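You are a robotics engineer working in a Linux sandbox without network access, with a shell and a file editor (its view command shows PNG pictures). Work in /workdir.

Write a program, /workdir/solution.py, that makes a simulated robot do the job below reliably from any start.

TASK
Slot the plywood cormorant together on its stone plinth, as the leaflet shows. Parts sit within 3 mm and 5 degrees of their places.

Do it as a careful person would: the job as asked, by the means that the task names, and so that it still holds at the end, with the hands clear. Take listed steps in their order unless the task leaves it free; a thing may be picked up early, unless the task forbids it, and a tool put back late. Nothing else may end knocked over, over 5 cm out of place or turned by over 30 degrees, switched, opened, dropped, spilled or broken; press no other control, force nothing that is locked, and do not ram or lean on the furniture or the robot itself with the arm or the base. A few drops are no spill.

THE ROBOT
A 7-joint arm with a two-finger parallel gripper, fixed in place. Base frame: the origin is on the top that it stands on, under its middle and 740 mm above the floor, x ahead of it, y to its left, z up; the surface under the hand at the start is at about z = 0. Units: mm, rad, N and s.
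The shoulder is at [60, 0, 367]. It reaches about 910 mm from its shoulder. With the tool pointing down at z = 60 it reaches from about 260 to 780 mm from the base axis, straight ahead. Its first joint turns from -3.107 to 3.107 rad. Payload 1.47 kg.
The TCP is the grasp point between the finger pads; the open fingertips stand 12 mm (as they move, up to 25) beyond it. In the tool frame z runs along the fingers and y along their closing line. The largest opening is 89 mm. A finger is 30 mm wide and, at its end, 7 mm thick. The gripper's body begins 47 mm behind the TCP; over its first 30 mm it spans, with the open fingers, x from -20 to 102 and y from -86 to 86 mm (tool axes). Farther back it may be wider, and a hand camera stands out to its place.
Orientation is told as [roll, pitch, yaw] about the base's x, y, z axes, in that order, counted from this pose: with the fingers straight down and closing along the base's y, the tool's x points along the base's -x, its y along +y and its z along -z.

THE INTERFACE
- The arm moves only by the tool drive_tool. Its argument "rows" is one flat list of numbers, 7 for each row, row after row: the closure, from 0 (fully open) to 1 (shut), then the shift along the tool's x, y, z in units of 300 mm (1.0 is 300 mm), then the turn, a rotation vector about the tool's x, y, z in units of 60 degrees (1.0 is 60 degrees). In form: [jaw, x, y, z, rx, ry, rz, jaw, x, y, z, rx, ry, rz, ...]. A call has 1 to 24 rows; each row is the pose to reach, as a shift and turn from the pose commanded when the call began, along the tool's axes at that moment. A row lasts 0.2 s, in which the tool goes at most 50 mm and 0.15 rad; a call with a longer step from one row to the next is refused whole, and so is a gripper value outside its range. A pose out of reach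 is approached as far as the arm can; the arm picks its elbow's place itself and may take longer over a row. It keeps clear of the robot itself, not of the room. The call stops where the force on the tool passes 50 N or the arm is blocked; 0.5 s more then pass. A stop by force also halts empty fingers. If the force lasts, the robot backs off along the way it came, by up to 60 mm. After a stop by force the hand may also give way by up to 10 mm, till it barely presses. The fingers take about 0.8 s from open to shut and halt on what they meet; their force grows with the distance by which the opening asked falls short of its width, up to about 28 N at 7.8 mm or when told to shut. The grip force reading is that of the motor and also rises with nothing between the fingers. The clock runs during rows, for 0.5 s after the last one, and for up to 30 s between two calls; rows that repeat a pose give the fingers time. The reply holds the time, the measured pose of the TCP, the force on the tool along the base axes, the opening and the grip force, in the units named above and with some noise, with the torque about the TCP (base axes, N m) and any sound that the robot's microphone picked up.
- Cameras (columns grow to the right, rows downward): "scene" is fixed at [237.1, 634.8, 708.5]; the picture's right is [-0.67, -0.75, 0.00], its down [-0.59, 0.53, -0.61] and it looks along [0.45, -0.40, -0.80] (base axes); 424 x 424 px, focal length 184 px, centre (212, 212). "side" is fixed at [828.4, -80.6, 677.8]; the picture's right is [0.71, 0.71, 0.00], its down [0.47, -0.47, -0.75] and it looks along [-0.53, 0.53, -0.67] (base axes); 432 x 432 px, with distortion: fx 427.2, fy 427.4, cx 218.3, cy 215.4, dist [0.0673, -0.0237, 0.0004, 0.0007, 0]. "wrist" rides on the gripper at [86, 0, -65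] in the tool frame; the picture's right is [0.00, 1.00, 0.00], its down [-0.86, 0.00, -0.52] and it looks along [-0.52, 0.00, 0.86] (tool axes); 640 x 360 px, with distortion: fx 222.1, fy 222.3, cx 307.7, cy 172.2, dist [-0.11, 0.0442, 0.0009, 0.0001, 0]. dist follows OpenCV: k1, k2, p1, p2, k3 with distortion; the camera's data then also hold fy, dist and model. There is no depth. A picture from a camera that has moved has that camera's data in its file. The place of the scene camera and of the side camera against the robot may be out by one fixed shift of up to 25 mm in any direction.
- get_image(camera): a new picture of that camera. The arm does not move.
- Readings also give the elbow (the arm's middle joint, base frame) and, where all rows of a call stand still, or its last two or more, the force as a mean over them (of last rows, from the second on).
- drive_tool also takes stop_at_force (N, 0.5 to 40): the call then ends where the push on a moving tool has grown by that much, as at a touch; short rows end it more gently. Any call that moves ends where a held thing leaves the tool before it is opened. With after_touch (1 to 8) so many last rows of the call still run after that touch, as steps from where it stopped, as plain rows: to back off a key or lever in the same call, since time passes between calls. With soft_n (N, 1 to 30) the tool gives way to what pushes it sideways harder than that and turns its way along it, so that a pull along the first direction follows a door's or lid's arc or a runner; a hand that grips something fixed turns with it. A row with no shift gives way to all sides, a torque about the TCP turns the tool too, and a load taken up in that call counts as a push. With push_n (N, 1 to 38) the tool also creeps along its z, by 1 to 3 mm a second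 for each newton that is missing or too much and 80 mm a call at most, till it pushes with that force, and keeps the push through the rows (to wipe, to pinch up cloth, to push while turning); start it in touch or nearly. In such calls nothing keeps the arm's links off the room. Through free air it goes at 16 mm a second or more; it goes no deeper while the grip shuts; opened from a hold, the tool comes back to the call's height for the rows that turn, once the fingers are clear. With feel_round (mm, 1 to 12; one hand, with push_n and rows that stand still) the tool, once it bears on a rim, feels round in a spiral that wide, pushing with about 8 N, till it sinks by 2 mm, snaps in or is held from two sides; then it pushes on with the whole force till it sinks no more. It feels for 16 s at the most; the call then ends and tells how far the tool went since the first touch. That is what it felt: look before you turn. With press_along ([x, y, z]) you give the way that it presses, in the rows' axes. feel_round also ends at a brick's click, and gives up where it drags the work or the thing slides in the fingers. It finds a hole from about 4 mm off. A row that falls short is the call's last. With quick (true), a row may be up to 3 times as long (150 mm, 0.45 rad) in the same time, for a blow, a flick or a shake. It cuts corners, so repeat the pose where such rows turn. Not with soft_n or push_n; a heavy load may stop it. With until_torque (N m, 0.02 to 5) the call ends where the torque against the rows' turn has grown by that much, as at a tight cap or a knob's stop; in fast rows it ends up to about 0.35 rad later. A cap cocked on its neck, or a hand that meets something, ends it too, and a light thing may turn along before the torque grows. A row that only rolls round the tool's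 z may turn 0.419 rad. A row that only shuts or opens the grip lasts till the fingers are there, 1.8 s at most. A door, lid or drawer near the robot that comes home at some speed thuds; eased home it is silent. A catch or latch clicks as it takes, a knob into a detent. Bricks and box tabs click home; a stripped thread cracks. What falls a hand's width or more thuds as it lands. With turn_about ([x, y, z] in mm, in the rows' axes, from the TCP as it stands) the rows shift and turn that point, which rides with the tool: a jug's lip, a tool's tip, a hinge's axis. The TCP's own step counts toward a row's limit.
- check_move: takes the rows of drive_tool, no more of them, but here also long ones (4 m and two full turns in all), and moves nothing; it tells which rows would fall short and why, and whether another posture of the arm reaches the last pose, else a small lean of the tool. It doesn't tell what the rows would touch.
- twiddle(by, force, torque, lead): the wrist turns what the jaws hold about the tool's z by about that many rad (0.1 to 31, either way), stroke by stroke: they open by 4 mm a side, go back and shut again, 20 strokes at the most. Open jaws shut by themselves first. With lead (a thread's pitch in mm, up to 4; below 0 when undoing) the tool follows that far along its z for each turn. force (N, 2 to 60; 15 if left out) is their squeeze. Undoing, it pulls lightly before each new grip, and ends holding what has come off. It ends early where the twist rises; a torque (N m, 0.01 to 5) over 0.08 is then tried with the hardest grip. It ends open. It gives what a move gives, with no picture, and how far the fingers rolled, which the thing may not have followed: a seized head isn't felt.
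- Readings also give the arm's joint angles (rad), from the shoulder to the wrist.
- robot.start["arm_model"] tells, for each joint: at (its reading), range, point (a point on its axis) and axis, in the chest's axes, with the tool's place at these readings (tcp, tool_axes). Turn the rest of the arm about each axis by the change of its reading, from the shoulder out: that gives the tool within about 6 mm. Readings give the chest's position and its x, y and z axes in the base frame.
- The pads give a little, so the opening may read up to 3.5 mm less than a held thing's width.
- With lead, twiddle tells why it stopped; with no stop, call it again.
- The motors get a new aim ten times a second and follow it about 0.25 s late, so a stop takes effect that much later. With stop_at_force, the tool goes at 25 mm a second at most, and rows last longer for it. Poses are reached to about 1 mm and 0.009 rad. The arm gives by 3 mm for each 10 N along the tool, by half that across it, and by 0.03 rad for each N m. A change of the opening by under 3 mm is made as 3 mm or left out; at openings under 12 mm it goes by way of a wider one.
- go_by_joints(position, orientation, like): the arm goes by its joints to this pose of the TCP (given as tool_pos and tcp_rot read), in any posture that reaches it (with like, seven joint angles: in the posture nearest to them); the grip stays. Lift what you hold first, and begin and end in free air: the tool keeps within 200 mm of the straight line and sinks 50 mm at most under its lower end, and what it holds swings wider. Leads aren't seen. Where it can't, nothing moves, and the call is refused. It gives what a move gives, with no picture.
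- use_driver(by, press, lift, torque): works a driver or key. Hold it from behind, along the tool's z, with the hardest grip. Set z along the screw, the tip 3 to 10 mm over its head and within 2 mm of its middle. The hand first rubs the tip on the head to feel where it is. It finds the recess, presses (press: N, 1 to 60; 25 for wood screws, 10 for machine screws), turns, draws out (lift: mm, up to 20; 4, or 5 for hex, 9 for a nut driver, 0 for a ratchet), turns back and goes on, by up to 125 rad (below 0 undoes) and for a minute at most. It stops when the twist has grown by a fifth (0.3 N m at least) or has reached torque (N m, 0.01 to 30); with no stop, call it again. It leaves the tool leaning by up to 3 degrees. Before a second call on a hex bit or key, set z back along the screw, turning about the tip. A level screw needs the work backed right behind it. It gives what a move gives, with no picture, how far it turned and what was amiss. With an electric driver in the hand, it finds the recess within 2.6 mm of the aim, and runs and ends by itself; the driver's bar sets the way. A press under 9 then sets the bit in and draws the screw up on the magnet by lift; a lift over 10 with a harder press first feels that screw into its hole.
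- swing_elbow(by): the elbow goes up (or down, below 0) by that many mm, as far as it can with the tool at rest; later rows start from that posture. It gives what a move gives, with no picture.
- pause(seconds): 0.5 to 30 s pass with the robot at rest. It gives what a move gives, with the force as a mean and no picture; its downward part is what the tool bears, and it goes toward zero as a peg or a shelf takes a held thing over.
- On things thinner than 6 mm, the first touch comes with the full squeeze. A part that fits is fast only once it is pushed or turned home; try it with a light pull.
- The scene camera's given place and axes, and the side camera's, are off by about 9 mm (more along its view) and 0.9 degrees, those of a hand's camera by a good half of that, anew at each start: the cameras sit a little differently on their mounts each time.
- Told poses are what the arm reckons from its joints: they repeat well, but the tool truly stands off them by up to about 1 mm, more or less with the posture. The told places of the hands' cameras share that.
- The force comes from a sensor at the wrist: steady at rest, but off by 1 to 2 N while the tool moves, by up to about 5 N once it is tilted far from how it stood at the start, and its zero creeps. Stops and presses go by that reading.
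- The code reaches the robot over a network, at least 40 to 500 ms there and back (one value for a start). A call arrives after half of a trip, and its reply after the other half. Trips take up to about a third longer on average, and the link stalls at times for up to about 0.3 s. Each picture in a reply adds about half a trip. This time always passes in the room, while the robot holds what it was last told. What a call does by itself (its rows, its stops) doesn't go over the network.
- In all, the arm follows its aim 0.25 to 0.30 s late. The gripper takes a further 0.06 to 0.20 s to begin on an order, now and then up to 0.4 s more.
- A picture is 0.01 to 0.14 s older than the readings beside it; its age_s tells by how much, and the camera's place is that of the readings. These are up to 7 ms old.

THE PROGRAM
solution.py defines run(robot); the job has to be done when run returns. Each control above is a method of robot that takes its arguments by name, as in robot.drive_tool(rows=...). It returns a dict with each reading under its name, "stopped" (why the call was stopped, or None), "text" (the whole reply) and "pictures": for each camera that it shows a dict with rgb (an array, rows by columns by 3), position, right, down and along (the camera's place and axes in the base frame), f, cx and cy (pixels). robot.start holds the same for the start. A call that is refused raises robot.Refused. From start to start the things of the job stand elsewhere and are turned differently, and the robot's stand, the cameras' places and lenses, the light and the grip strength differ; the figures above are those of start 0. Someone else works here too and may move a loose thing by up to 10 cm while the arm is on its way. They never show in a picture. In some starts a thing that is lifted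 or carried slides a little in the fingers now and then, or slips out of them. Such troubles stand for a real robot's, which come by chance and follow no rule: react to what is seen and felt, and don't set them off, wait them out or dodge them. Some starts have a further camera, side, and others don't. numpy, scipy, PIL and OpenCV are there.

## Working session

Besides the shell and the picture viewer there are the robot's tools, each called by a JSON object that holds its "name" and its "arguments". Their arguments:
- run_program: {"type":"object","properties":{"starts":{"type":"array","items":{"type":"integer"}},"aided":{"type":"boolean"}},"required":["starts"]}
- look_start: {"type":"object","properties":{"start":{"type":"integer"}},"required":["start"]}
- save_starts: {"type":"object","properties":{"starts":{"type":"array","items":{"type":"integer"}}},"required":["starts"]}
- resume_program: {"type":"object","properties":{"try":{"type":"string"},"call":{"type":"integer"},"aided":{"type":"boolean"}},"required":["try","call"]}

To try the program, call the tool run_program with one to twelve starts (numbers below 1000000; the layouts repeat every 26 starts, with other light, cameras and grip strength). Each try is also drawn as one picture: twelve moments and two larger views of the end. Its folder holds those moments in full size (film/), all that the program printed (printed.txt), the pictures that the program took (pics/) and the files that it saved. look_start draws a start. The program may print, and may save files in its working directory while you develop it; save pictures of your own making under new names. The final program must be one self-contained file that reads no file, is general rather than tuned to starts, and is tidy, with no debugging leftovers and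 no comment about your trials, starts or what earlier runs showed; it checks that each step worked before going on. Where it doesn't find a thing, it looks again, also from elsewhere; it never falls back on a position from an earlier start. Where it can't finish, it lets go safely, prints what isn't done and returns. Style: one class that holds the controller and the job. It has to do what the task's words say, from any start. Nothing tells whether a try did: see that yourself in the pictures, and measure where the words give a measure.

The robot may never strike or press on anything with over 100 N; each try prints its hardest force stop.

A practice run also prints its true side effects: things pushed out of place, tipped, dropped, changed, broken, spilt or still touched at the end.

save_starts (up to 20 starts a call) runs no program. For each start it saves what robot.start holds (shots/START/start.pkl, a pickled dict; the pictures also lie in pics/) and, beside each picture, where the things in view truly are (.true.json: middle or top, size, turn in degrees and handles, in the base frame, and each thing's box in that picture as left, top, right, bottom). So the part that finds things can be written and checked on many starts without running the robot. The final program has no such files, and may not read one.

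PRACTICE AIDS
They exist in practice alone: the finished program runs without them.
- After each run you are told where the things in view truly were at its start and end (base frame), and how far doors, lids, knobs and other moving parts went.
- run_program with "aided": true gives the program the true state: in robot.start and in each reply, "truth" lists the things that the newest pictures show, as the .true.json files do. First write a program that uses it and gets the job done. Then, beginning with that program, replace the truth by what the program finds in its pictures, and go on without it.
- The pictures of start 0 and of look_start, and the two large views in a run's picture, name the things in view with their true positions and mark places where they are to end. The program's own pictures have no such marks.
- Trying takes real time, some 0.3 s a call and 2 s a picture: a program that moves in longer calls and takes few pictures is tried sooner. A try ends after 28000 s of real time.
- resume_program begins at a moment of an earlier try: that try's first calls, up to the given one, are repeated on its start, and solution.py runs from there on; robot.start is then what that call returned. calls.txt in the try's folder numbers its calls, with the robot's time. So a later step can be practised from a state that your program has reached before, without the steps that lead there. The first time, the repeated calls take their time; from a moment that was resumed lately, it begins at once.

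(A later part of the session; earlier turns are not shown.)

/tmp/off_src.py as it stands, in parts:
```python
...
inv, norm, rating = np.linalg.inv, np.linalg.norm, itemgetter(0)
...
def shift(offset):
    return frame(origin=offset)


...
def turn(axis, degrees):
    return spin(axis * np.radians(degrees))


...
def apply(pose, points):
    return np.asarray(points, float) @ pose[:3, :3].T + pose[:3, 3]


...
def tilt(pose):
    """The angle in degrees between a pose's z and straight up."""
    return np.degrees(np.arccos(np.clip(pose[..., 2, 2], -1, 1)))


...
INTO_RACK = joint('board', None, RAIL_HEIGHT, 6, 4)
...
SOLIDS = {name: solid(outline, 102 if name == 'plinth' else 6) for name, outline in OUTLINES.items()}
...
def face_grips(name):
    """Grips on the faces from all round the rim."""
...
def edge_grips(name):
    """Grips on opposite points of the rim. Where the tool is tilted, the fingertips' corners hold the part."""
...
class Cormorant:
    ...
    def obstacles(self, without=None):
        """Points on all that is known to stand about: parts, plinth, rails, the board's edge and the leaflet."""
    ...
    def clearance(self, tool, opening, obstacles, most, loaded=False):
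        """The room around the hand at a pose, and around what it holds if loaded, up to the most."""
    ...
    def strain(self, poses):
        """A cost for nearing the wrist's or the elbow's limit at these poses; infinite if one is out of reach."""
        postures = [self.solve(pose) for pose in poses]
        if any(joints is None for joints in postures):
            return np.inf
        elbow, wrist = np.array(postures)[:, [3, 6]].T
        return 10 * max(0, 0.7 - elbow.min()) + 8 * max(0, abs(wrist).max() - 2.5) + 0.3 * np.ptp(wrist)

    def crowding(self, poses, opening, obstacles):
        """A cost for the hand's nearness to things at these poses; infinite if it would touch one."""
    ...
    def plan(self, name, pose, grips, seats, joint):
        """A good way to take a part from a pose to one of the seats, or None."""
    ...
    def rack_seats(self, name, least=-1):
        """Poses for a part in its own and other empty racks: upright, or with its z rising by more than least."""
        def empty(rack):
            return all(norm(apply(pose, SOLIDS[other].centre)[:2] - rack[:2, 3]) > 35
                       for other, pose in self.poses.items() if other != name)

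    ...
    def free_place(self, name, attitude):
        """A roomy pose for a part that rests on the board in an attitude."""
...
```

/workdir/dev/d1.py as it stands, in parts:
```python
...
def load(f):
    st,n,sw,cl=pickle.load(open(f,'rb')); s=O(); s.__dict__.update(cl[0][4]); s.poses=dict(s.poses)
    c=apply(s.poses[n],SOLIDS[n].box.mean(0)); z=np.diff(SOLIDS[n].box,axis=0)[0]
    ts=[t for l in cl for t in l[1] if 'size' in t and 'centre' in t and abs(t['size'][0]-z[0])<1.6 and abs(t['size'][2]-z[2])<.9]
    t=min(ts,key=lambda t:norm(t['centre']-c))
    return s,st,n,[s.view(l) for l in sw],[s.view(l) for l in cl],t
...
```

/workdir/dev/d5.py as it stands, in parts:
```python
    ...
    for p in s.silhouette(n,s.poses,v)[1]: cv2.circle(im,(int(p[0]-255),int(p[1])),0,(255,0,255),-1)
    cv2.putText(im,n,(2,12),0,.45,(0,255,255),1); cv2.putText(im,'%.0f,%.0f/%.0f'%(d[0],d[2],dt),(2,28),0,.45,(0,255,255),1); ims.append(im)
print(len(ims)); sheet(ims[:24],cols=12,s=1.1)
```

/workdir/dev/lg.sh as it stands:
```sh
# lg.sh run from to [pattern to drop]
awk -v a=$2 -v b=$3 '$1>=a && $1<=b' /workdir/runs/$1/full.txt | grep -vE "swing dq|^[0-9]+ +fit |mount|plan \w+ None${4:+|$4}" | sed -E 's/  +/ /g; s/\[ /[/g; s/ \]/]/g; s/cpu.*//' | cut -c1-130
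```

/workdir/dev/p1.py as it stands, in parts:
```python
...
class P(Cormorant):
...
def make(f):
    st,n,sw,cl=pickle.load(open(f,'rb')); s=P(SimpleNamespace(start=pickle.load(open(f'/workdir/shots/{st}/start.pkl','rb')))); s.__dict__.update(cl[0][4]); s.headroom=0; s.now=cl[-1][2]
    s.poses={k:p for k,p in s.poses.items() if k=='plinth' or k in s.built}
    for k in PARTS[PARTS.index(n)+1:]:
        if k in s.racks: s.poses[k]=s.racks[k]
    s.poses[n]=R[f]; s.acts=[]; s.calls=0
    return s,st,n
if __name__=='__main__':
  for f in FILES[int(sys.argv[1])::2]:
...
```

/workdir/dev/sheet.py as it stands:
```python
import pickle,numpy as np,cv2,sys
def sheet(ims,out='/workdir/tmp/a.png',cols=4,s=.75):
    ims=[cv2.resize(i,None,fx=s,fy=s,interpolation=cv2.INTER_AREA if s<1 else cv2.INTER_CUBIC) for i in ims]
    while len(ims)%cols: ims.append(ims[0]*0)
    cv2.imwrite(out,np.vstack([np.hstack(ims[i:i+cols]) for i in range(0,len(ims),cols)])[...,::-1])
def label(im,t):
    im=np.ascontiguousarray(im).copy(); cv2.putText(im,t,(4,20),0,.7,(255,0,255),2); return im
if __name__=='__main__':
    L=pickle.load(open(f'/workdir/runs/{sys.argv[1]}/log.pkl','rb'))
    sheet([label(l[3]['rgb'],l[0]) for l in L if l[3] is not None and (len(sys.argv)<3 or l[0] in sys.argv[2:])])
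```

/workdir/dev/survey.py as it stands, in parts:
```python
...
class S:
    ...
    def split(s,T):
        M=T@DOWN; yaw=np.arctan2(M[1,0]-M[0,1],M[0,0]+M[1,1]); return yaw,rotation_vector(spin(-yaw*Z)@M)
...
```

```bash
cd /workdir && bash dev/lg.sh 019_start22 200 1400 "plan|survey|stopped" | cut -c1-110; echo; bash dev/lg.sh 019_start14 90 235 "plan"
```

```text
206 picked white 6.1 [-0.2 1.2 -0.5] tilt 0
228 peck 0.1 rise 0.0 at [0. 0.] [-0.9 0.4 -0.] tilt 0
240 INSPECT white True [-1.1 0.3 -0.1] tilt 0
252 located yellow [0.2 0.3 -0.] tilt 0 est tilt 0 lean 0 [-195. 41. 24.3]
268 SETBACK the yellow part slipped out of the fingers
322 located yellow [0.5 0.2 -0.] tilt 0 est tilt 0 lean 0 [-193.9 41. 24.3]
366 picked yellow 6.1 [0.2 1.7 0.1] tilt 0
369 SETBACK the yellow part slipped out of the fingers
429 located yellow [-0. -0. -0.] tilt 0 est tilt 0 lean 0 [-144.1 14.1 24.3]
453 SETBACK the yellow part slipped out of the fingers
512 located yellow [-0.4 0.6 0.] tilt 0 est tilt 0 lean 0 [-144. 15.1 24.3]
532 picked yellow 6.1 [0.1 0.4 0.5] tilt 0
534 SETBACK the yellow part slipped out of the fingers
598 located yellow [0. 0.8 -0.8] tilt 74 est tilt 75 lean 75 [-152.2 -7.5 10.5]
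598 TRANSFER yellow edge>board90 tilts 15 0 open 72 exit [0. 0. 45.]
628 picked yellow 59.0 [0.3 0.7 -1.] tilt 75
636 SETBACK the yellow part slipped out of the fingers
689 located yellow [-0.1 1. -0.1] tilt 90 est tilt 90 lean 90 [-101. 54.1 4.]
689 TRANSFER yellow edge>board90 tilts 0 0 open 68 exit [0. 0. 45.]
718 picked yellow 56.5 [0.5 1. -0.2] tilt 90
726 SETBACK the yellow part slipped out of the fingers
781 located yellow [0.2 1. 0.1] tilt 90 est tilt 90 lean 90 [-76.6 58.5 4.]
781 TRANSFER yellow edge>board90 tilts 0 0 open 72 exit [0. 0. 45.]
813 picked yellow 59.8 [0.1 0.9 1.2] tilt 90
825 peck 0.9 rise 0.0 at [0. 0.] [0.8 0.9 0.5] tilt 90
842 located yellow [0.2 0.7 -0.] tilt 90 est tilt 90 lean 89 [-64.6 89.9 3.7]
842 TRANSFER yellow edge>rack30 tilts 50 42 open 65 exit [0. 0. 45.]
866 SETBACK the yellow part slipped out of the fingers
929 located yellow [-0.8 -0.8 0.3] tilt 90 est tilt 90 lean 89 [-52.8 91.4 3.8]
929 TRANSFER yellow edge>rack30 tilts 50 42 open 65 exit [0. 0. 45.]
958 picked yellow 53.6 [-1.8 -0.2 -0.3] tilt 89
972 SETBACK the yellow part slipped out of the fingers
1044 located yellow [0.5 -0.9 -0.2] tilt 90 est tilt 90 lean 89 [188.3 -71.5 3.9]
1044 TRANSFER yellow edge>board90 tilts 1 0 open 72 exit [0. 0. 45.]
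1082 picked yellow 60.1 [0.3 -1.5 -0.2] tilt 90
1099 peck 1.0 rise 0.0 at [0. 0.] [-1.2 -1. 0.2] tilt 90
1114 located yellow [-0. -0.9 -0.3] tilt 90 est tilt 90 lean 90 [-49.8 90.7 3.9]
1114 TRANSFER yellow edge>rack30 tilts 50 45 open 67 exit [0. 0. 45.]
1144 picked yellow 56.5 [-1.6 -1.2 -0.1] tilt 90
1161 peck 11.4 rise 3.9 at [0. 0.] [-0.4 -1.3 -0.2] tilt 30
1168 peck 11.2 rise 3.9 at [0.9 0.] [-0.1 -2. -0.2] tilt 30
1175 peck 11.4 rise 3.9 at [-0.9 0.] [-0.2 -2. -0.3] tilt 30
1182 peck 11.3 rise 3.9 at [-1.8 0.] [-0.2 -2. -0.2] tilt 31
1188 peck 10.8 rise 3.9 at [1.8 0.] [-0.1 -2.2 0.3] tilt 31
1196 peck 10.8 rise 3.9 at [-2.6 0.] [-0.3 -2.5 0.4] tilt 32
1197 SETBACK the yellow part slipped out of the fingers
1264 located yellow [0.4 0.6 0.4] tilt 103 est tilt 103 lean 71 [250.7 -156.9 1.1]
1264 TRANSFER yellow edge>rack0 tilts 64 40 open 72 exit [0. 0. 45.]
1290 picked yellow 60.1 [-1.1 0.3 0.1] tilt 103
1306 peck 10.7 rise 0.0 at [0. -0.] [-0.3 0.9 0.4] tilt 1
1314 peck 10.8 rise 0.0 at [-0.9 -0.] [0.2 0.7 0.3] tilt 1
1322 peck 0.1 rise 0.0 at [0.9 -0.] [0.3 0.9 -0.] tilt 1
1355 located yellow [0.2 0.2 -0.] tilt 0 est tilt 0 lean 0 [242.2 -108.6 24.3]
1378 picked yellow 6.1 [0.1 -0.8 0.2] tilt 0
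1399 peck 18.2 rise 18.1 at [0. 0.] [0.7 0.2 -0.4] tilt 0

96 picked wave 6.0 [-0.5 -1.4 0.4] tilt 1
109 peck 9.4 rise 0.0 at [-0. -0.] [0.2 -1.1 0.6] tilt 0
120 peck 3.2 rise 0.0 at [-0. 1.2] [0.1 -0.9 -0.2] tilt 3
147 INSPECT wave False [-0. 0.5 3.] tilt 3
147 SETBACK the wave part does not sit in its place
166 INSPECT wave False [0. 0.5 3.] tilt 3
184 located wave [-0.2 1.2 -0.9] tilt 3 est tilt 3 lean 0 [-0.2 70.6 37.2]
223 picked wave 6.0 [-0.3 -0. -0.2] tilt 3
```

```bash
cd /workdir && bash dev/lg.sh 019_start3 440 2000 "plan|survey|stopped|INSPECT.*True" | cut -c1-110
```

```text
447 peck 18.8 rise 18.1 at [0. 1.2] [1.5 1. 0.2] tilt 0
469 located orange [0.8 -0.6 0.] tilt 0 est tilt 0 lean 0 [301.4 33.7 25.9]
486 SETBACK the orange part slipped out of the fingers
567 located orange [0. 0.4 1.] tilt 105 est tilt 103 lean 77 [300.1 59.6 11.1]
567 TRANSFER orange edge>board103 tilts 12 12 open 78 exit [0. 0. 45.]
614 picked orange 65.9 [0.3 -0.1 1.3] tilt 105
627 peck 16.5 rise 16.4 at [0. 0.] [1. -0.3 0.6] tilt 105
648 located orange [0.1 -0.3 0.7] tilt 90 est tilt 90 lean 90 [57.2 -92.3 3.3]
648 TRANSFER orange edge>board90 tilts 25 25 open 78 exit [0. 0. 45.]
696 picked orange 65.5 [-0.2 -0. 0.8] tilt 90
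706 peck 0.4 rise 0.0 at [0. 0.] [-0.3 -0.6 0.7] tilt 90
724 located orange [0.5 -0. 0.5] tilt 90 est tilt 90 lean 90 [100.6 -89.1 3.]
724 TRANSFER orange edge>board90 tilts 0 0 open 72 exit [0. 0. 45.]
773 picked orange 60.8 [0.4 0.4 -0.8] tilt 90
785 peck 0.7 rise 0.0 at [-0. 0.] [-0.2 0.2 -0.9] tilt 90
800 located orange [-0.1 -0.2 0.8] tilt 90 est tilt 90 lean 90 [70. -92.4 3.2]
800 TRANSFER orange edge>board90 tilts 0 0 open 72 exit [0. 0. 45.]
848 picked orange 60.8 [0.7 0.3 0.4] tilt 90
858 peck 0.1 rise 0.0 at [-0. -0.] [0.9 -0.2 0.] tilt 90
874 located orange [0.7 -0.1 0.5] tilt 90 est tilt 90 lean 90 [69.8 -90.1 3.1]
874 TRANSFER orange edge>board90 tilts 25 25 open 72 exit [0. 0. 45.]
922 picked orange 60.8 [0.1 -0.4 -0.2] tilt 90
934 peck 0.3 rise 0.0 at [0. -0.] [0.2 -0.4 -0.4] tilt 90
948 located orange [0.9 -0.1 0.8] tilt 90 est tilt 90 lean 90 [56. -91.4 3.1]
948 TRANSFER orange edge>board90 tilts 0 0 open 72 exit [0. 0. 45.]
994 picked orange 60.8 [-0.5 0. -0.1] tilt 90
1006 peck 0.4 rise 0.0 at [0. -0.] [-0.2 0.4 -1.] tilt 90
1020 located orange [0.3 0.1 0.5] tilt 90 est tilt 90 lean 90 [10.4 -91.1 2.9]
1020 TRANSFER orange edge>board90 tilts 0 0 open 72 exit [0. 0. 45.]
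1070 picked orange 60.8 [-0.4 0.8 -0.2] tilt 90
1090 peck 10.8 rise 0.0 at [0. -0.] [-0.1 0.2 -0.4] tilt 89
1127 located orange [0.3 -0.3 0.2] tilt 78 est tilt 78 lean 75 [-153.1 87.8 11.1]
1127 TRANSFER orange edge>rack30 tilts 47 34 open 71 exit [0. 0. 45.]
1161 picked orange 60.5 [1.2 0.2 0.3] tilt 78
1180 peck -0.4 rise 0.0 at [-0. 0.] [1.3 0.3 0.2] tilt 30
1216 located orange [0.5 -1. 0.] tilt 0 est tilt 0 lean 0 [317.6 33.5 25.9]
1241 picked orange 6.1 [-0.2 0.1 0.] tilt 0
1260 peck 14.2 rise 14.3 at [-0. 0.] [0.7 0.4 0.7] tilt 1
1279 located red [0.5 -0.7 0.] tilt 0 est tilt 0 lean 0 [195. 33.5 22.4]
1295 picked red 6.1 [0.4 0. -0.2] tilt 0
1312 peck 15.6 rise 15.6 at [0. 0.] [0.6 -0.8 0.2] tilt 1
1329 located brown [-0.3 0.7 -0.7] tilt 0 est tilt 5 lean 0 [195.3 108.5 19.8]
1343 picked brown 6.1 [-0.4 -0.1 -1.1] tilt 1
1360 peck 13.1 rise 12.6 at [0. 0.] [-0.7 -0.8 -2.5] tilt 5
1380 located tail [-0. -0.6 0.] tilt 0 est tilt 0 lean 0 [299.8 -41.5 27.7]
1396 picked tail 6.1 [-0.5 -0.1 -0.4] tilt 1
1400 SETBACK the tail part slipped out of the fingers
1460 located tail [0.1 -0.2 -0.1] tilt 73 est tilt 73 lean 73 [192.4 -21.2 11.7]
1460 TRANSFER tail edge>rack0 tilts 43 61 open 33 exit [0. 0. 45.]
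1492 SETBACK the fingers missed the tail part
1517 located tail [0.8 0.6 0.3] tilt 80 est tilt 81 lean 78 [215.2 -9.9 9.9]
1517 TRANSFER tail edge>board90 tilts 34 25 open 60 exit [0. 0. 45.]
1562 picked tail 49.7 [1.8 -0.5 0.] tilt 81
1581 peck 1.1 rise 1.1 at [-0. 0.] [3. -1.8 -0.6] tilt 91
1598 located tail [-0.1 -0.2 0.8] tilt 90 est tilt 90 lean 90 [43.8 -76.6 2.8]
1598 TRANSFER tail edge>rack70 tilts 56 37 open 60 exit [0. 0. 45.]
1628 picked tail 49.3 [-0.7 -0.6 -0.5] tilt 90
1648 peck 6.3 rise 5.9 at [0. 0.] [-0.4 0.2 0.7] tilt 69
1672 located tail [-0.3 -0.7 -0.] tilt 71 est tilt 72 lean 1 [195.1 33.8 23.]
1672 TRANSFER tail face>board72 tilts 3 3 open 20 exit [0. 0. 45.]
1704 picked tail 6.1 [-0.9 -0. -1.4] tilt 71
1719 peck 0.5 rise 0.0 at [0. 0.] [0.1 -0.4 -1.] tilt 71
1734 located tail [0.9 -0.8 -0.] tilt 71 est tilt 72 lean 2 [24.5 -76.4 21.8]
1760 picked tail 6.1 [0.7 -0.4 0.5] tilt 71
1780 peck -0.3 rise 0.0 at [0. 0.] [0.3 -0.9 0.4] tilt 1
1806 located wing1 [-0.3 0.1 0.] tilt 0 est tilt 0 lean 0 [-243.9 -40.6 42.]
1824 picked wing1 6.1 [-0.5 0.8 -0.3] tilt 0
1832 SETBACK the sculpture is not where it was
1845 peck 16.6 rise 0.0 at [0. 0.] [-1.6 0.4 -1.8] tilt 10
1853 peck 15.4 rise 0.0 at [0. 1.2] [-0.8 0.4 -1.6] tilt 9
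1860 peck 4.1 rise 0.0 at [0. -1.2] [-0.9 0.5 -1.3] tilt 8
1920 located wing1 [0.7 -0.2 0.] tilt 0 est tilt 0 lean 0 [-84.3 -115.9 42.]
1943 picked wing1 6.1 [1.2 0. 0.6] tilt 0
1961 peck 1.1 rise 0.0 at [0. -0.] [1.2 -0.2 -1.1] tilt 1
1983 located wing2 [-0.1 0.9 0.] tilt 0 est tilt 0 lean 0 [-233.3 34.2 42.]
```

```bash
cd /workdir && awk '$1>=640 && $1<=880' runs/019_start3/full.txt | grep -E "plan|TRANSFER" | sed -E 's/  +/ /g' | cut -c1-100 | uniq -c | head -60; awk '$1>=1800 && $1<=1846' runs/019_start3/full.txt | sed -E 's/  +/ /g' | cut -c1-130;  awk '$1>=1945 && $1<=1962' runs/019_start3/full.txt | sed -E 's/  +/ /g' | cut -c1-130; echo; for r in runs/019_*; do grep -E "fit orange 3" $r/full.txt | awk '{printf "%s ", $NF}'; done
```

```text
      1 648 plan orange None cpu 0.0
      1 648 plan orange None cpu 2.7
      1 648 plan orange cost 18.3 rise 0.0 [ -4.3 16.8 27.9 -87.7 23.7 23.7] cpu 4.0
      1 648 plan orange None cpu 1.8
      1 648 plan orange cost 18.2 rise 0.0 [ -0.2 20. 23.6 -52.9 -47.6 -77.2] cpu 3.9
      1 648 plan orange None cpu 1.6
      1 648 plan orange cost 18.5 rise 0.0 [ 0.3 16.1 25.7 -83.1 41. 41. ] cpu 5.0
      1 648 plan orange None cpu 1.3
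      1 648 plan orange cost 18.7 rise 0.0 [ 4.3 16.8 27.9 -29.8 110.2 110.2] cpu 4.0
      1 648 plan orange None cpu 1.7
      1 648 plan orange cost 18.8 rise 0.3 [ -3.1 21.2 27.2 -79.8 4.1 41.7] cpu 3.9
      1 648 plan orange None cpu 1.1
      1 648 plan orange cost 19.0 rise 0.0 [ 4.3 16.8 27.9 -29.8 110.2 110.2] cpu 4.2
      1 648 plan orange None cpu 1.6
      1 648 plan orange cost 18.3 rise 0.0 [ -0.2 20. 23.6 -52.9 -47.6 -77.2] cpu 3.4
      1 648 plan orange None cpu 2.1
      1 648 plan orange cost 20.1 rise 0.0 [ 2.5 16.1 23.1 -82.5 42.6 42.6] cpu 4.7
      1 648 plan orange None cpu 2.4
      1 648 plan orange cost 18.1 rise 0.0 [ -0.2 20. 23.6 -52.9 -47.6 -77.2] cpu 3.7
      1 648 TRANSFER orange edge>board90 tilts 25 25 open 78 exit [ 0. 0. 45.]
      1 724 plan orange None cpu 0.0
      1 724 plan orange None cpu 4.0
      1 724 plan orange cost 19.2 rise 0.0 [ -0.3 16.1 25.7 -47.3 95.9 95.9] cpu 7.1
      1 724 plan orange None cpu 2.7
      1 724 plan orange cost 19.4 rise 0.0 [ 4.3 16.8 27.9 -29.8 110.2 110.2] cpu 5.4
      1 724 plan orange None cpu 2.6
      1 724 plan orange cost 19.4 rise 0.0 [ -4.3 16.8 27.9 -87.7 23.7 23.7] cpu 6.0
      1 724 plan orange None cpu 1.7
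      1 724 plan orange cost 19.6 rise 0.0 [ 3.3 16.7 27.3 -88. -22. -22. ] cpu 5.6
      1 724 plan orange None cpu 1.2
      1 724 plan orange cost 18.7 rise 0.0 [ -4.3 16.8 27.9 -87.7 23.7 23.7] cpu 5.8
      1 724 plan orange None cpu 3.5
      1 724 plan orange cost 19.5 rise 0.0 [ -0.2 20. 23.6 -52.9 -47.6 -77.2] cpu 6.8
      1 724 plan orange None cpu 1.7
      1 724 plan orange cost 18.9 rise 0.0 [ -4.3 16.8 27.9 -87.7 23.7 23.7] cpu 5.1
      1 724 plan orange None cpu 2.9
      1 724 plan orange cost 19.6 rise 0.0 [ 4.3 16.8 27.9 -29.8 110.2 110.2] cpu 6.4
      1 724 plan orange None cpu 2.5
      1 724 plan orange cost 18.7 rise 0.0 [ -4.3 16.8 27.9 -87.7 23.7 23.7] cpu 6.8
      1 724 TRANSFER orange edge>board90 tilts 0 0 open 72 exit [ 0. 0. 45.]
      1 800 plan orange None cpu 0.0
      1 800 plan orange None cpu 3.8
      1 800 plan orange cost 19.1 rise 0.0 [ 4.3 16.8 27.9 -29.8 110.2 110.2] cpu 6.0
      1 800 plan orange None cpu 2.5
      1 800 plan orange cost 18.7 rise 0.0 [ 0.3 16. 25.6 -81.9 44.1 44.1] cpu 6.8
      1 800 plan orange None cpu 2.9
      1 800 plan orange cost 18.6 rise 0.0 [ -0.2 20. 23.6 -52.9 -47.6 -77.2] cpu 7.2
      1 800 plan orange None cpu 1.5
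      1 800 plan orange cost 18.1 rise 0.0 [ 4.3 16.8 27.9 -29.8 110.2 110.2] cpu 4.6
      1 800 plan orange None cpu 4.8
      1 800 plan orange cost 18.9 rise 0.0 [ -4.3 16.8 27.9 -87.7 23.7 23.7] cpu 5.3
      1 800 plan orange None cpu 1.3
      1 800 plan orange cost 18.4 rise 0.0 [ 4.3 16.8 27.9 -87.7 -23.7 -23.7] cpu 6.3
      1 800 plan orange None cpu 1.4
      1 800 plan orange cost 18.8 rise 0.0 [ 1.4 20.5 24.3 -70.7 21.6 56.8] cpu 6.3
      1 800 plan orange None cpu 4.3
      1 800 plan orange cost 18.9 rise 0.0 [ 4.3 16.8 27.9 -29.8 110.2 110.2] cpu 7.6
      1 800 plan orange None cpu 3.1
      1 800 plan orange cost 18.1 rise 0.0 [ 4.3 16.8 27.9 -87.7 -23.7 -23.7] cpu 4.7
      1 800 TRANSFER orange edge>board90 tilts 0 0 open 72 exit [ 0. 0. 45.]
1806 swing dq 4.68 t 7.0 err 0.07 [0.2 0.2]
1806 fit wing1 1 [141, 142] [ 1.1 -1. -2.2 0. 0.3 0.8] 0.73
1806 fit wing1 1 [141, 142] [ 1.1 -0.8 -1.7 0. 0. 0.9] 0.73
1806 located wing1 [-0.3 0.1 0. ] tilt 0 est tilt 0 lean 0 [-243.9 -40.6 42. ]
1806 plan wing1 cost 0.2 rise 0.0 [-8. 0. 78.7 0. -0. 0. ] cpu 0.1
1812 swing dq 0.79 t 1.9 err 0.04 [0.5 0.2]
1824 picked wing1 6.1 [-0.5 0.8 -0.3] tilt 0
1832 fit orange 3 [143] [-0.4 -0. -0. -0. -0. 0. ] 0.30
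1832 SETBACK the sculpture is not where it was
1835 plan wing1 cost 0.9 rise 0.0 [-8.5 0. 78.3 0. -0. 0. ] cpu 0.0
1845 peck 16.6 rise 0.0 at [0. 0.] [-1.6 0.4 -1.8] tilt 10
1947 fit orange 3 [152] [-0.7 -0. -0. 0. -0. 0. ] 0.51
1961 peck 1.1 rise 0.0 at [ 0. -0.] [ 1.2 -0.2 -1.1] tilt 1

0.58 0.58 0.65 0.51 0.62 0.46 0.67 0.61 0.71 0.47 0.38 0.48 0.63 0.62 0.66 0.64 0.30 0.51 0.51 0.84 0.49 0.66 0.45 
```

```bash
cd /workdir && python - <<'E'
import pickle,cv2,numpy as np
def get(run,tag,k=0):
    L=pickle.load(open(f'runs/{run}/log.pkl','rb'))
    return [l[3]['rgb'][...,::-1] for l in L if l[0]==tag][k]
sel=[get('019_start24','held_white'),get('019_start15','held_white'),get('019_start3','held_wing1'),get('019_start22','held_yellow')]
cv2.imwrite('tmp/a.png',np.vstack([np.hstack(sel[:2]),np.hstack(sel[2:4])]))
E
```

```text
(no output)
```

View /workdir/tmp/a.png

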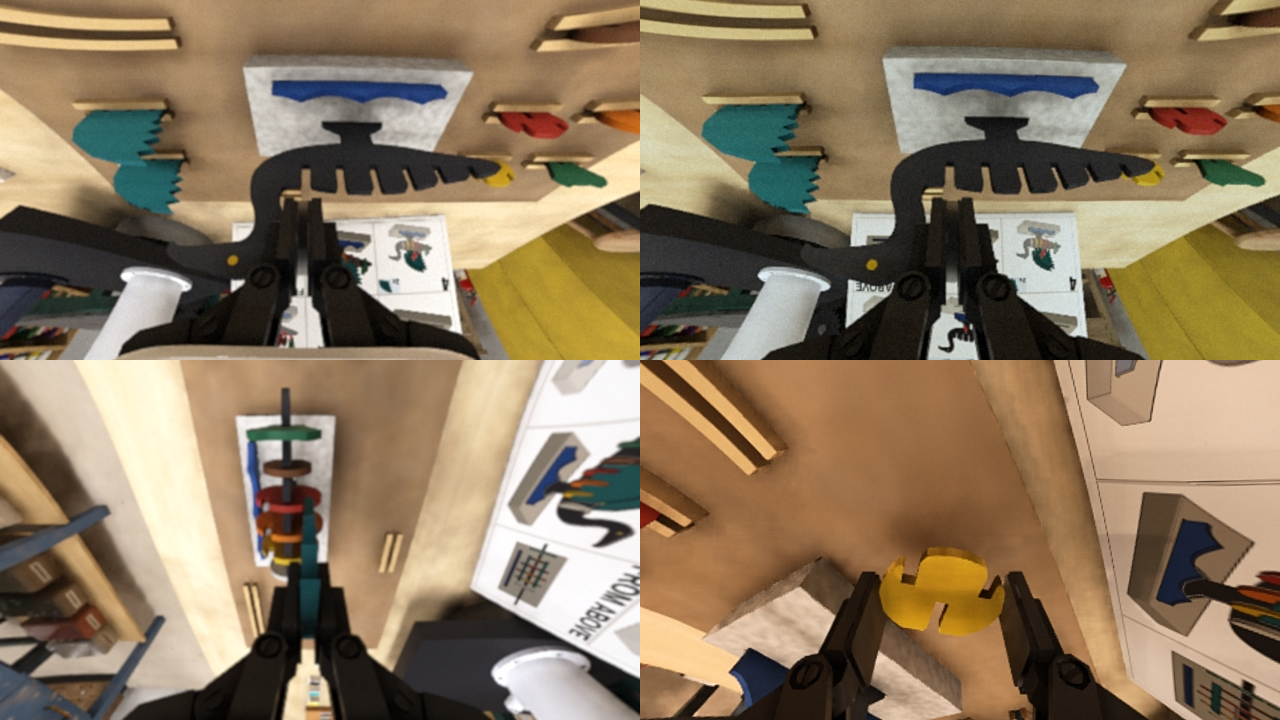

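```bash
cd /workdir/dev && cat d1.py off.py | head -60; cat > p2.py <<'E'
from p1 import *
def state(run,n):
    L=pickle.load(open(f'/workdir/runs/{run}/log.pkl','rb')); l=[l for l in L if l[0]=='loc_'+n][0]
    st=int(run.split('start')[1]); s=P(SimpleNamespace(start=pickle.load(open(f'/workdir/shots/{st}/start.pkl','rb')))); s.__dict__.update(l[4]); s.now=l[2]; s.acts=[]; s.calls=0; s.headroom=0
    return s
if __name__=='__main__':
  for run in sys.argv[1].split(','):
    for n in sys.argv[2].split(','):
        s=state(run,n); out=[]; t=time.process_time(); grips=[*face_grips(n),*edge_grips(n)]; racks=s.rack_seats(n)
        for sg in (90,-90):
          for yaw in range(0,360,90):
            place=s.free_place(n,turn(Z,yaw+20)@turn(X,sg)); w=s.plan(n,place,grips,racks,INTO_RACK); out.append('%.0f/%.0f'%(w.cost,tilt(racks[w.index])) if w else '-')
        print(run,n,*out,'%.0fs'%(time.process_time()-t),flush=True)
E
export OMP_NUM_THREADS=1; (timeout 550 python p2.py 019_start3,019_start8 orange,white,brown,tail > /tmp/p0.txt 2>&1 & timeout 550 python p2.py 019_start3,019_start8 yellow,red,wing1,wave,body > /tmp/p1.txt 2>&1; wait); cat /tmp/p0.txt /tmp/p1.txt
```

```text
from off import *
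def load(f):
    st,n,sw,cl=pickle.load(open(f,'rb')); s=O(); s.__dict__.update(cl[0][4]); s.poses=dict(s.poses)
    c=apply(s.poses[n],SOLIDS[n].box.mean(0)); z=np.diff(SOLIDS[n].box,axis=0)[0]
    ts=[t for l in cl for t in l[1] if 'size' in t and 'centre' in t and abs(t['size'][0]-z[0])<1.6 and abs(t['size'][2]-z[2])<.9]
    t=min(ts,key=lambda t:norm(t['centre']-c))
    return s,st,n,[s.view(l) for l in sw],[s.view(l) for l in cl],t
def crop(s,v,c,r=60,size=200,im=None):
    p=s.project(np.array(c,float),v); k=size/2/(r*v.lens[0,0]/norm(s.camera(v)[:3,3]-c))
    M=np.array([[k,0,size/2-k*p[0]],[0,k,size/2-k*p[1]]])
    return cv2.warpAffine((v.rgb**.8*255).astype(np.uint8) if im is None else im,M,(size,size),flags=cv2.INTER_CUBIC),M
FILES=sorted(glob.glob('/workdir/data/c_*.pkl'))
if __name__=='__main__':
    ims=[]
    for f in FILES:
        s,st,n,sw,cl,t=load(f); im=crop(s,cl[0],t['centre'],max(t['size'])*.9)[0]; cv2.putText(im,f'{st} {n} {t["tilt"]}',(2,14),0,.5,(255,0,255),1); ims.append(im)
    sheet(ims,cols=8,s=1)
import pickle,glob,sys,time
src="".join(open(f"/workdir/src/{f}.py").read() for f in ("a_geometry","b_shapes","b2_solids","b3_paint","b4_grips","c_motion","d_vision","e_job"))
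exec(compile(src,'/tmp/off_src.py','exec')); open('/tmp/off_src.py','w').write(src)
from sheet import sheet,label as caption
np.set_printoptions(precision=2,suppress=True,linewidth=200)
RACK=dict(wave=(240,-110),body=(90,115),white=(-300,-110),yellow=(-195,40),orange=(-300,-35),red=(-195,-35),brown=(-195,-110),tail=(-300,40),wing1=(242,40),wing2=(232,-35))
class O(Cormorant):
    def __init__(s): s.mount=np.zeros(6); s.white=np.ones(3,np.float32); s.poses={}; s.ground=12; s.random=np.random.default_rng(0)
    def tool(s): return frame(Rotation.from_euler('xyz',s.now['tcp_rot']).as_matrix()@DOWN[:3,:3],s.now['tool_pos'])
    def view(s,l):
        s.now=l[2]; s.robot=SimpleNamespace(get_image=lambda camera:dict(pictures=dict(wrist=l[3]))); v=s.look(); v.tag=l[0]; v.truth=l[1]; return v
    def draw(s,v,names,k=2,reach=1.5):
        im=cv2.resize((v.rgb**.8*255*(.6+.4*v.clear[...,None])).astype(np.uint8),None,fx=k,fy=k,interpolation=cv2.INTER_CUBIC)
        for n in names:
            for P,c in ((s.silhouette(n,s.poses,v)[1],(255,0,255)),(s.edges(n,s.poses,v,reach)[1],(0,255,0))):
                for p in P: cv2.circle(im,tuple(np.round(((p+.5)*k-.5)*16).astype(int)),12,c,-1,cv2.LINE_AA,4)
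        return caption(im,v.tag)
def six(T): return np.r_[T[:3,3],np.degrees(rotation_vector(T))]
RUNS=sorted(glob.glob('/workdir/runs/01[12]_*/log.pkl'))
019_start3 orange - - - - - - - - 21s
019_start3 white - - - - - - - - 15s
019_start3 brown 29/60 - - - - - 28/60 - 11s
019_start3 tail 28/70 18/0 - - - - - 18/0 13s
019_start8 orange 18/0 27/60 22/0 - 21/0 - - - 22s
019_start8 white - 29/60 22/30 - 24/30 - - 29/60 15s
019_start8 brown - 29/60 - - - - - - 12s
019_start8 tail 21/0 34/70 16/0 - 16/0 - 20/0 - 13s
019_start3 yellow - - - - - - - - 18s
019_start3 red - 19/0 29/60 - 29/60 - - 23/0 14s
019_start3 wing1 - 21/5 - - 35/101 - 34/101 - 21s
019_start3 wave - - - - - - - - 1s
019_start3 body - 6/3 12/3 13/3 10/3 20/3 - 20/3 31s
019_start8 yellow - - - - - - - - 19s
019_start8 red - 26/60 23/0 - 23/0 - - - 19s
019_start8 wing1 22/5 - 21/5 - - 35/101 - 34/101 21s
019_start8 wave - 31/90 - 31/90 - 31/90 - 31/90 22s
019_start8 body 13/3 - 17/3 - 24/3 - 17/3 19/3 23s
```

```bash
cd /workdir/dev && cat > p3.py <<'E'
from p2 import *
from collections import Counter
for run,n in (('019_start8','yellow'),('019_start3','orange'),('019_start3','white'),('019_start3','wave')):
    s=state(run,n); grips=list(edge_grips(n)); racks=np.array(s.rack_seats(n)); others=s.obstacles(n); print(run,n,len(grips),len(racks),[apply(inv(s.board),r[:3,3]).round() for r in racks[::len(racks)//3 or 1]])
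    for yaw in (20,110,200,290):
        pose=s.free_place(n,turn(Z,yaw)@turn(X,90)); around=np.vstack([others,apply(pose,SOLIDS[n].cloud)]); C=Counter()
        for c,g,o in grips:
            if 180-tilt(pose@g)>=65: continue
            ok=[r for r in racks if 180-tilt(r@g)<65]
            if not ok: continue
            pick=shift(2*Z)@pose@g; ready=pick@shift(-45*Z)
            if s.clearance(pick,o,np.empty((0,3)),5)<.5: C['floor']+=1; continue
            if s.clearance(pick,o,apply(pose,SOLIDS[n].cloud),5)<.5: C['self']+=1; continue
            if s.crowding([pick,pick@shift(-20*Z),ready,shift(50*Z)@ready],o,around)==np.inf: C['crowd']+=1; continue
            if s.crowding([shift(h*Z)@pick for h in (3,15,45,90)],o-12,others)==np.inf: C['leave']+=1; continue
            if s.strain([pick,ready])==np.inf: C['reach']+=1; continue
            ok=[r for r in ok if s.clearance(shift(6*Z)@r@g,o,others,2)>1.8]
            if not ok: C['rackclear']+=1; continue
            ok=[r for r in ok if s.crowding([shift(h*Z)@r@g for h in (11,30,50,70,95)],o,others)<np.inf]
            if not ok: C['rackcrowd']+=1; continue
            ok=[r for r in ok if s.strain([r@g,shift(50*Z)@r@g])<np.inf]
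            C['ok' if ok else 'rackreach']+=1
        print('  ',yaw,apply(inv(s.board)@pose,SOLIDS[n].centre).round(),dict(C))
E
OMP_NUM_THREADS=1 timeout 550 python p3.py
```

```text
019_start8 yellow 5324 30 [array([-301., -108.,    0.]), array([ 90., 116.,   0.]), array([-195.,   42.,    0.])]
   20 [-5. 90.  3.] {'rackclear': 30, 'reach': 15, 'crowd': 308, 'floor': 445, 'self': 339, 'rackreach': 1}
   110 [-65.  75.   3.] {'crowd': 321, 'floor': 445, 'self': 339, 'rackclear': 22, 'reach': 10, 'rackreach': 1}
   200 [-50.  90.   3.] {'crowd': 336, 'floor': 445, 'self': 339, 'rackclear': 11, 'rackreach': 1, 'reach': 6}
   290 [-50.  90.   3.] {'crowd': 323, 'floor': 445, 'self': 339, 'rackclear': 13, 'reach': 17, 'rackreach': 1}
019_start3 orange 6248 30 [array([194., -41.,   0.]), array([ -91., -116.,    0.]), array([300.,  34.,   0.])]
   20 [ 25. -90.   3.] {'self': 359, 'floor': 534, 'crowd': 422, 'rackclear': 25, 'reach': 13, 'rackreach': 13}
   110 [ 40. -90.   3.] {'self': 359, 'floor': 534, 'reach': 23, 'crowd': 424, 'rackclear': 15, 'rackreach': 11}
   200 [ 40. -90.   3.] {'self': 359, 'floor': 534, 'crowd': 403, 'rackclear': 29, 'reach': 29, 'rackreach': 12}
   290 [ 85. -75.   3.] {'self': 359, 'floor': 534, 'crowd': 458, 'rackclear': 11, 'rackreach': 3, 'reach': 1}
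019_start3 white 4136 20 [array([ -90., -116.,    0.]), array([-101., -116.,    6.]), array([309., 109.,   6.]), array([318., 109.,  13.])]
   20 [ 25. -90.   3.] {'crowd': 349, 'floor': 331, 'self': 156, 'rackclear': 13, 'rackreach': 7, 'reach': 8}
   110 [ 70. -75.   3.] {'reach': 12, 'crowd': 328, 'floor': 331, 'rackclear': 35, 'self': 156, 'rackreach': 2}
   200 [ 70. -75.   3.] {'crowd': 357, 'floor': 331, 'self': 156, 'rackclear': 13, 'reach': 6, 'rackreach': 1}
   290 [ 10. -90.   3.] {'crowd': 337, 'floor': 331, 'rackclear': 32, 'rackreach': 4, 'self': 156, 'reach': 4}
019_start3 wave 3916 0 []
   20 [-215.  -90.    3.] {}
   110 [-155.   60.    3.] {}
   200 [-275.   90.    3.] {}
   290 [-155.   60.    3.] {}
```

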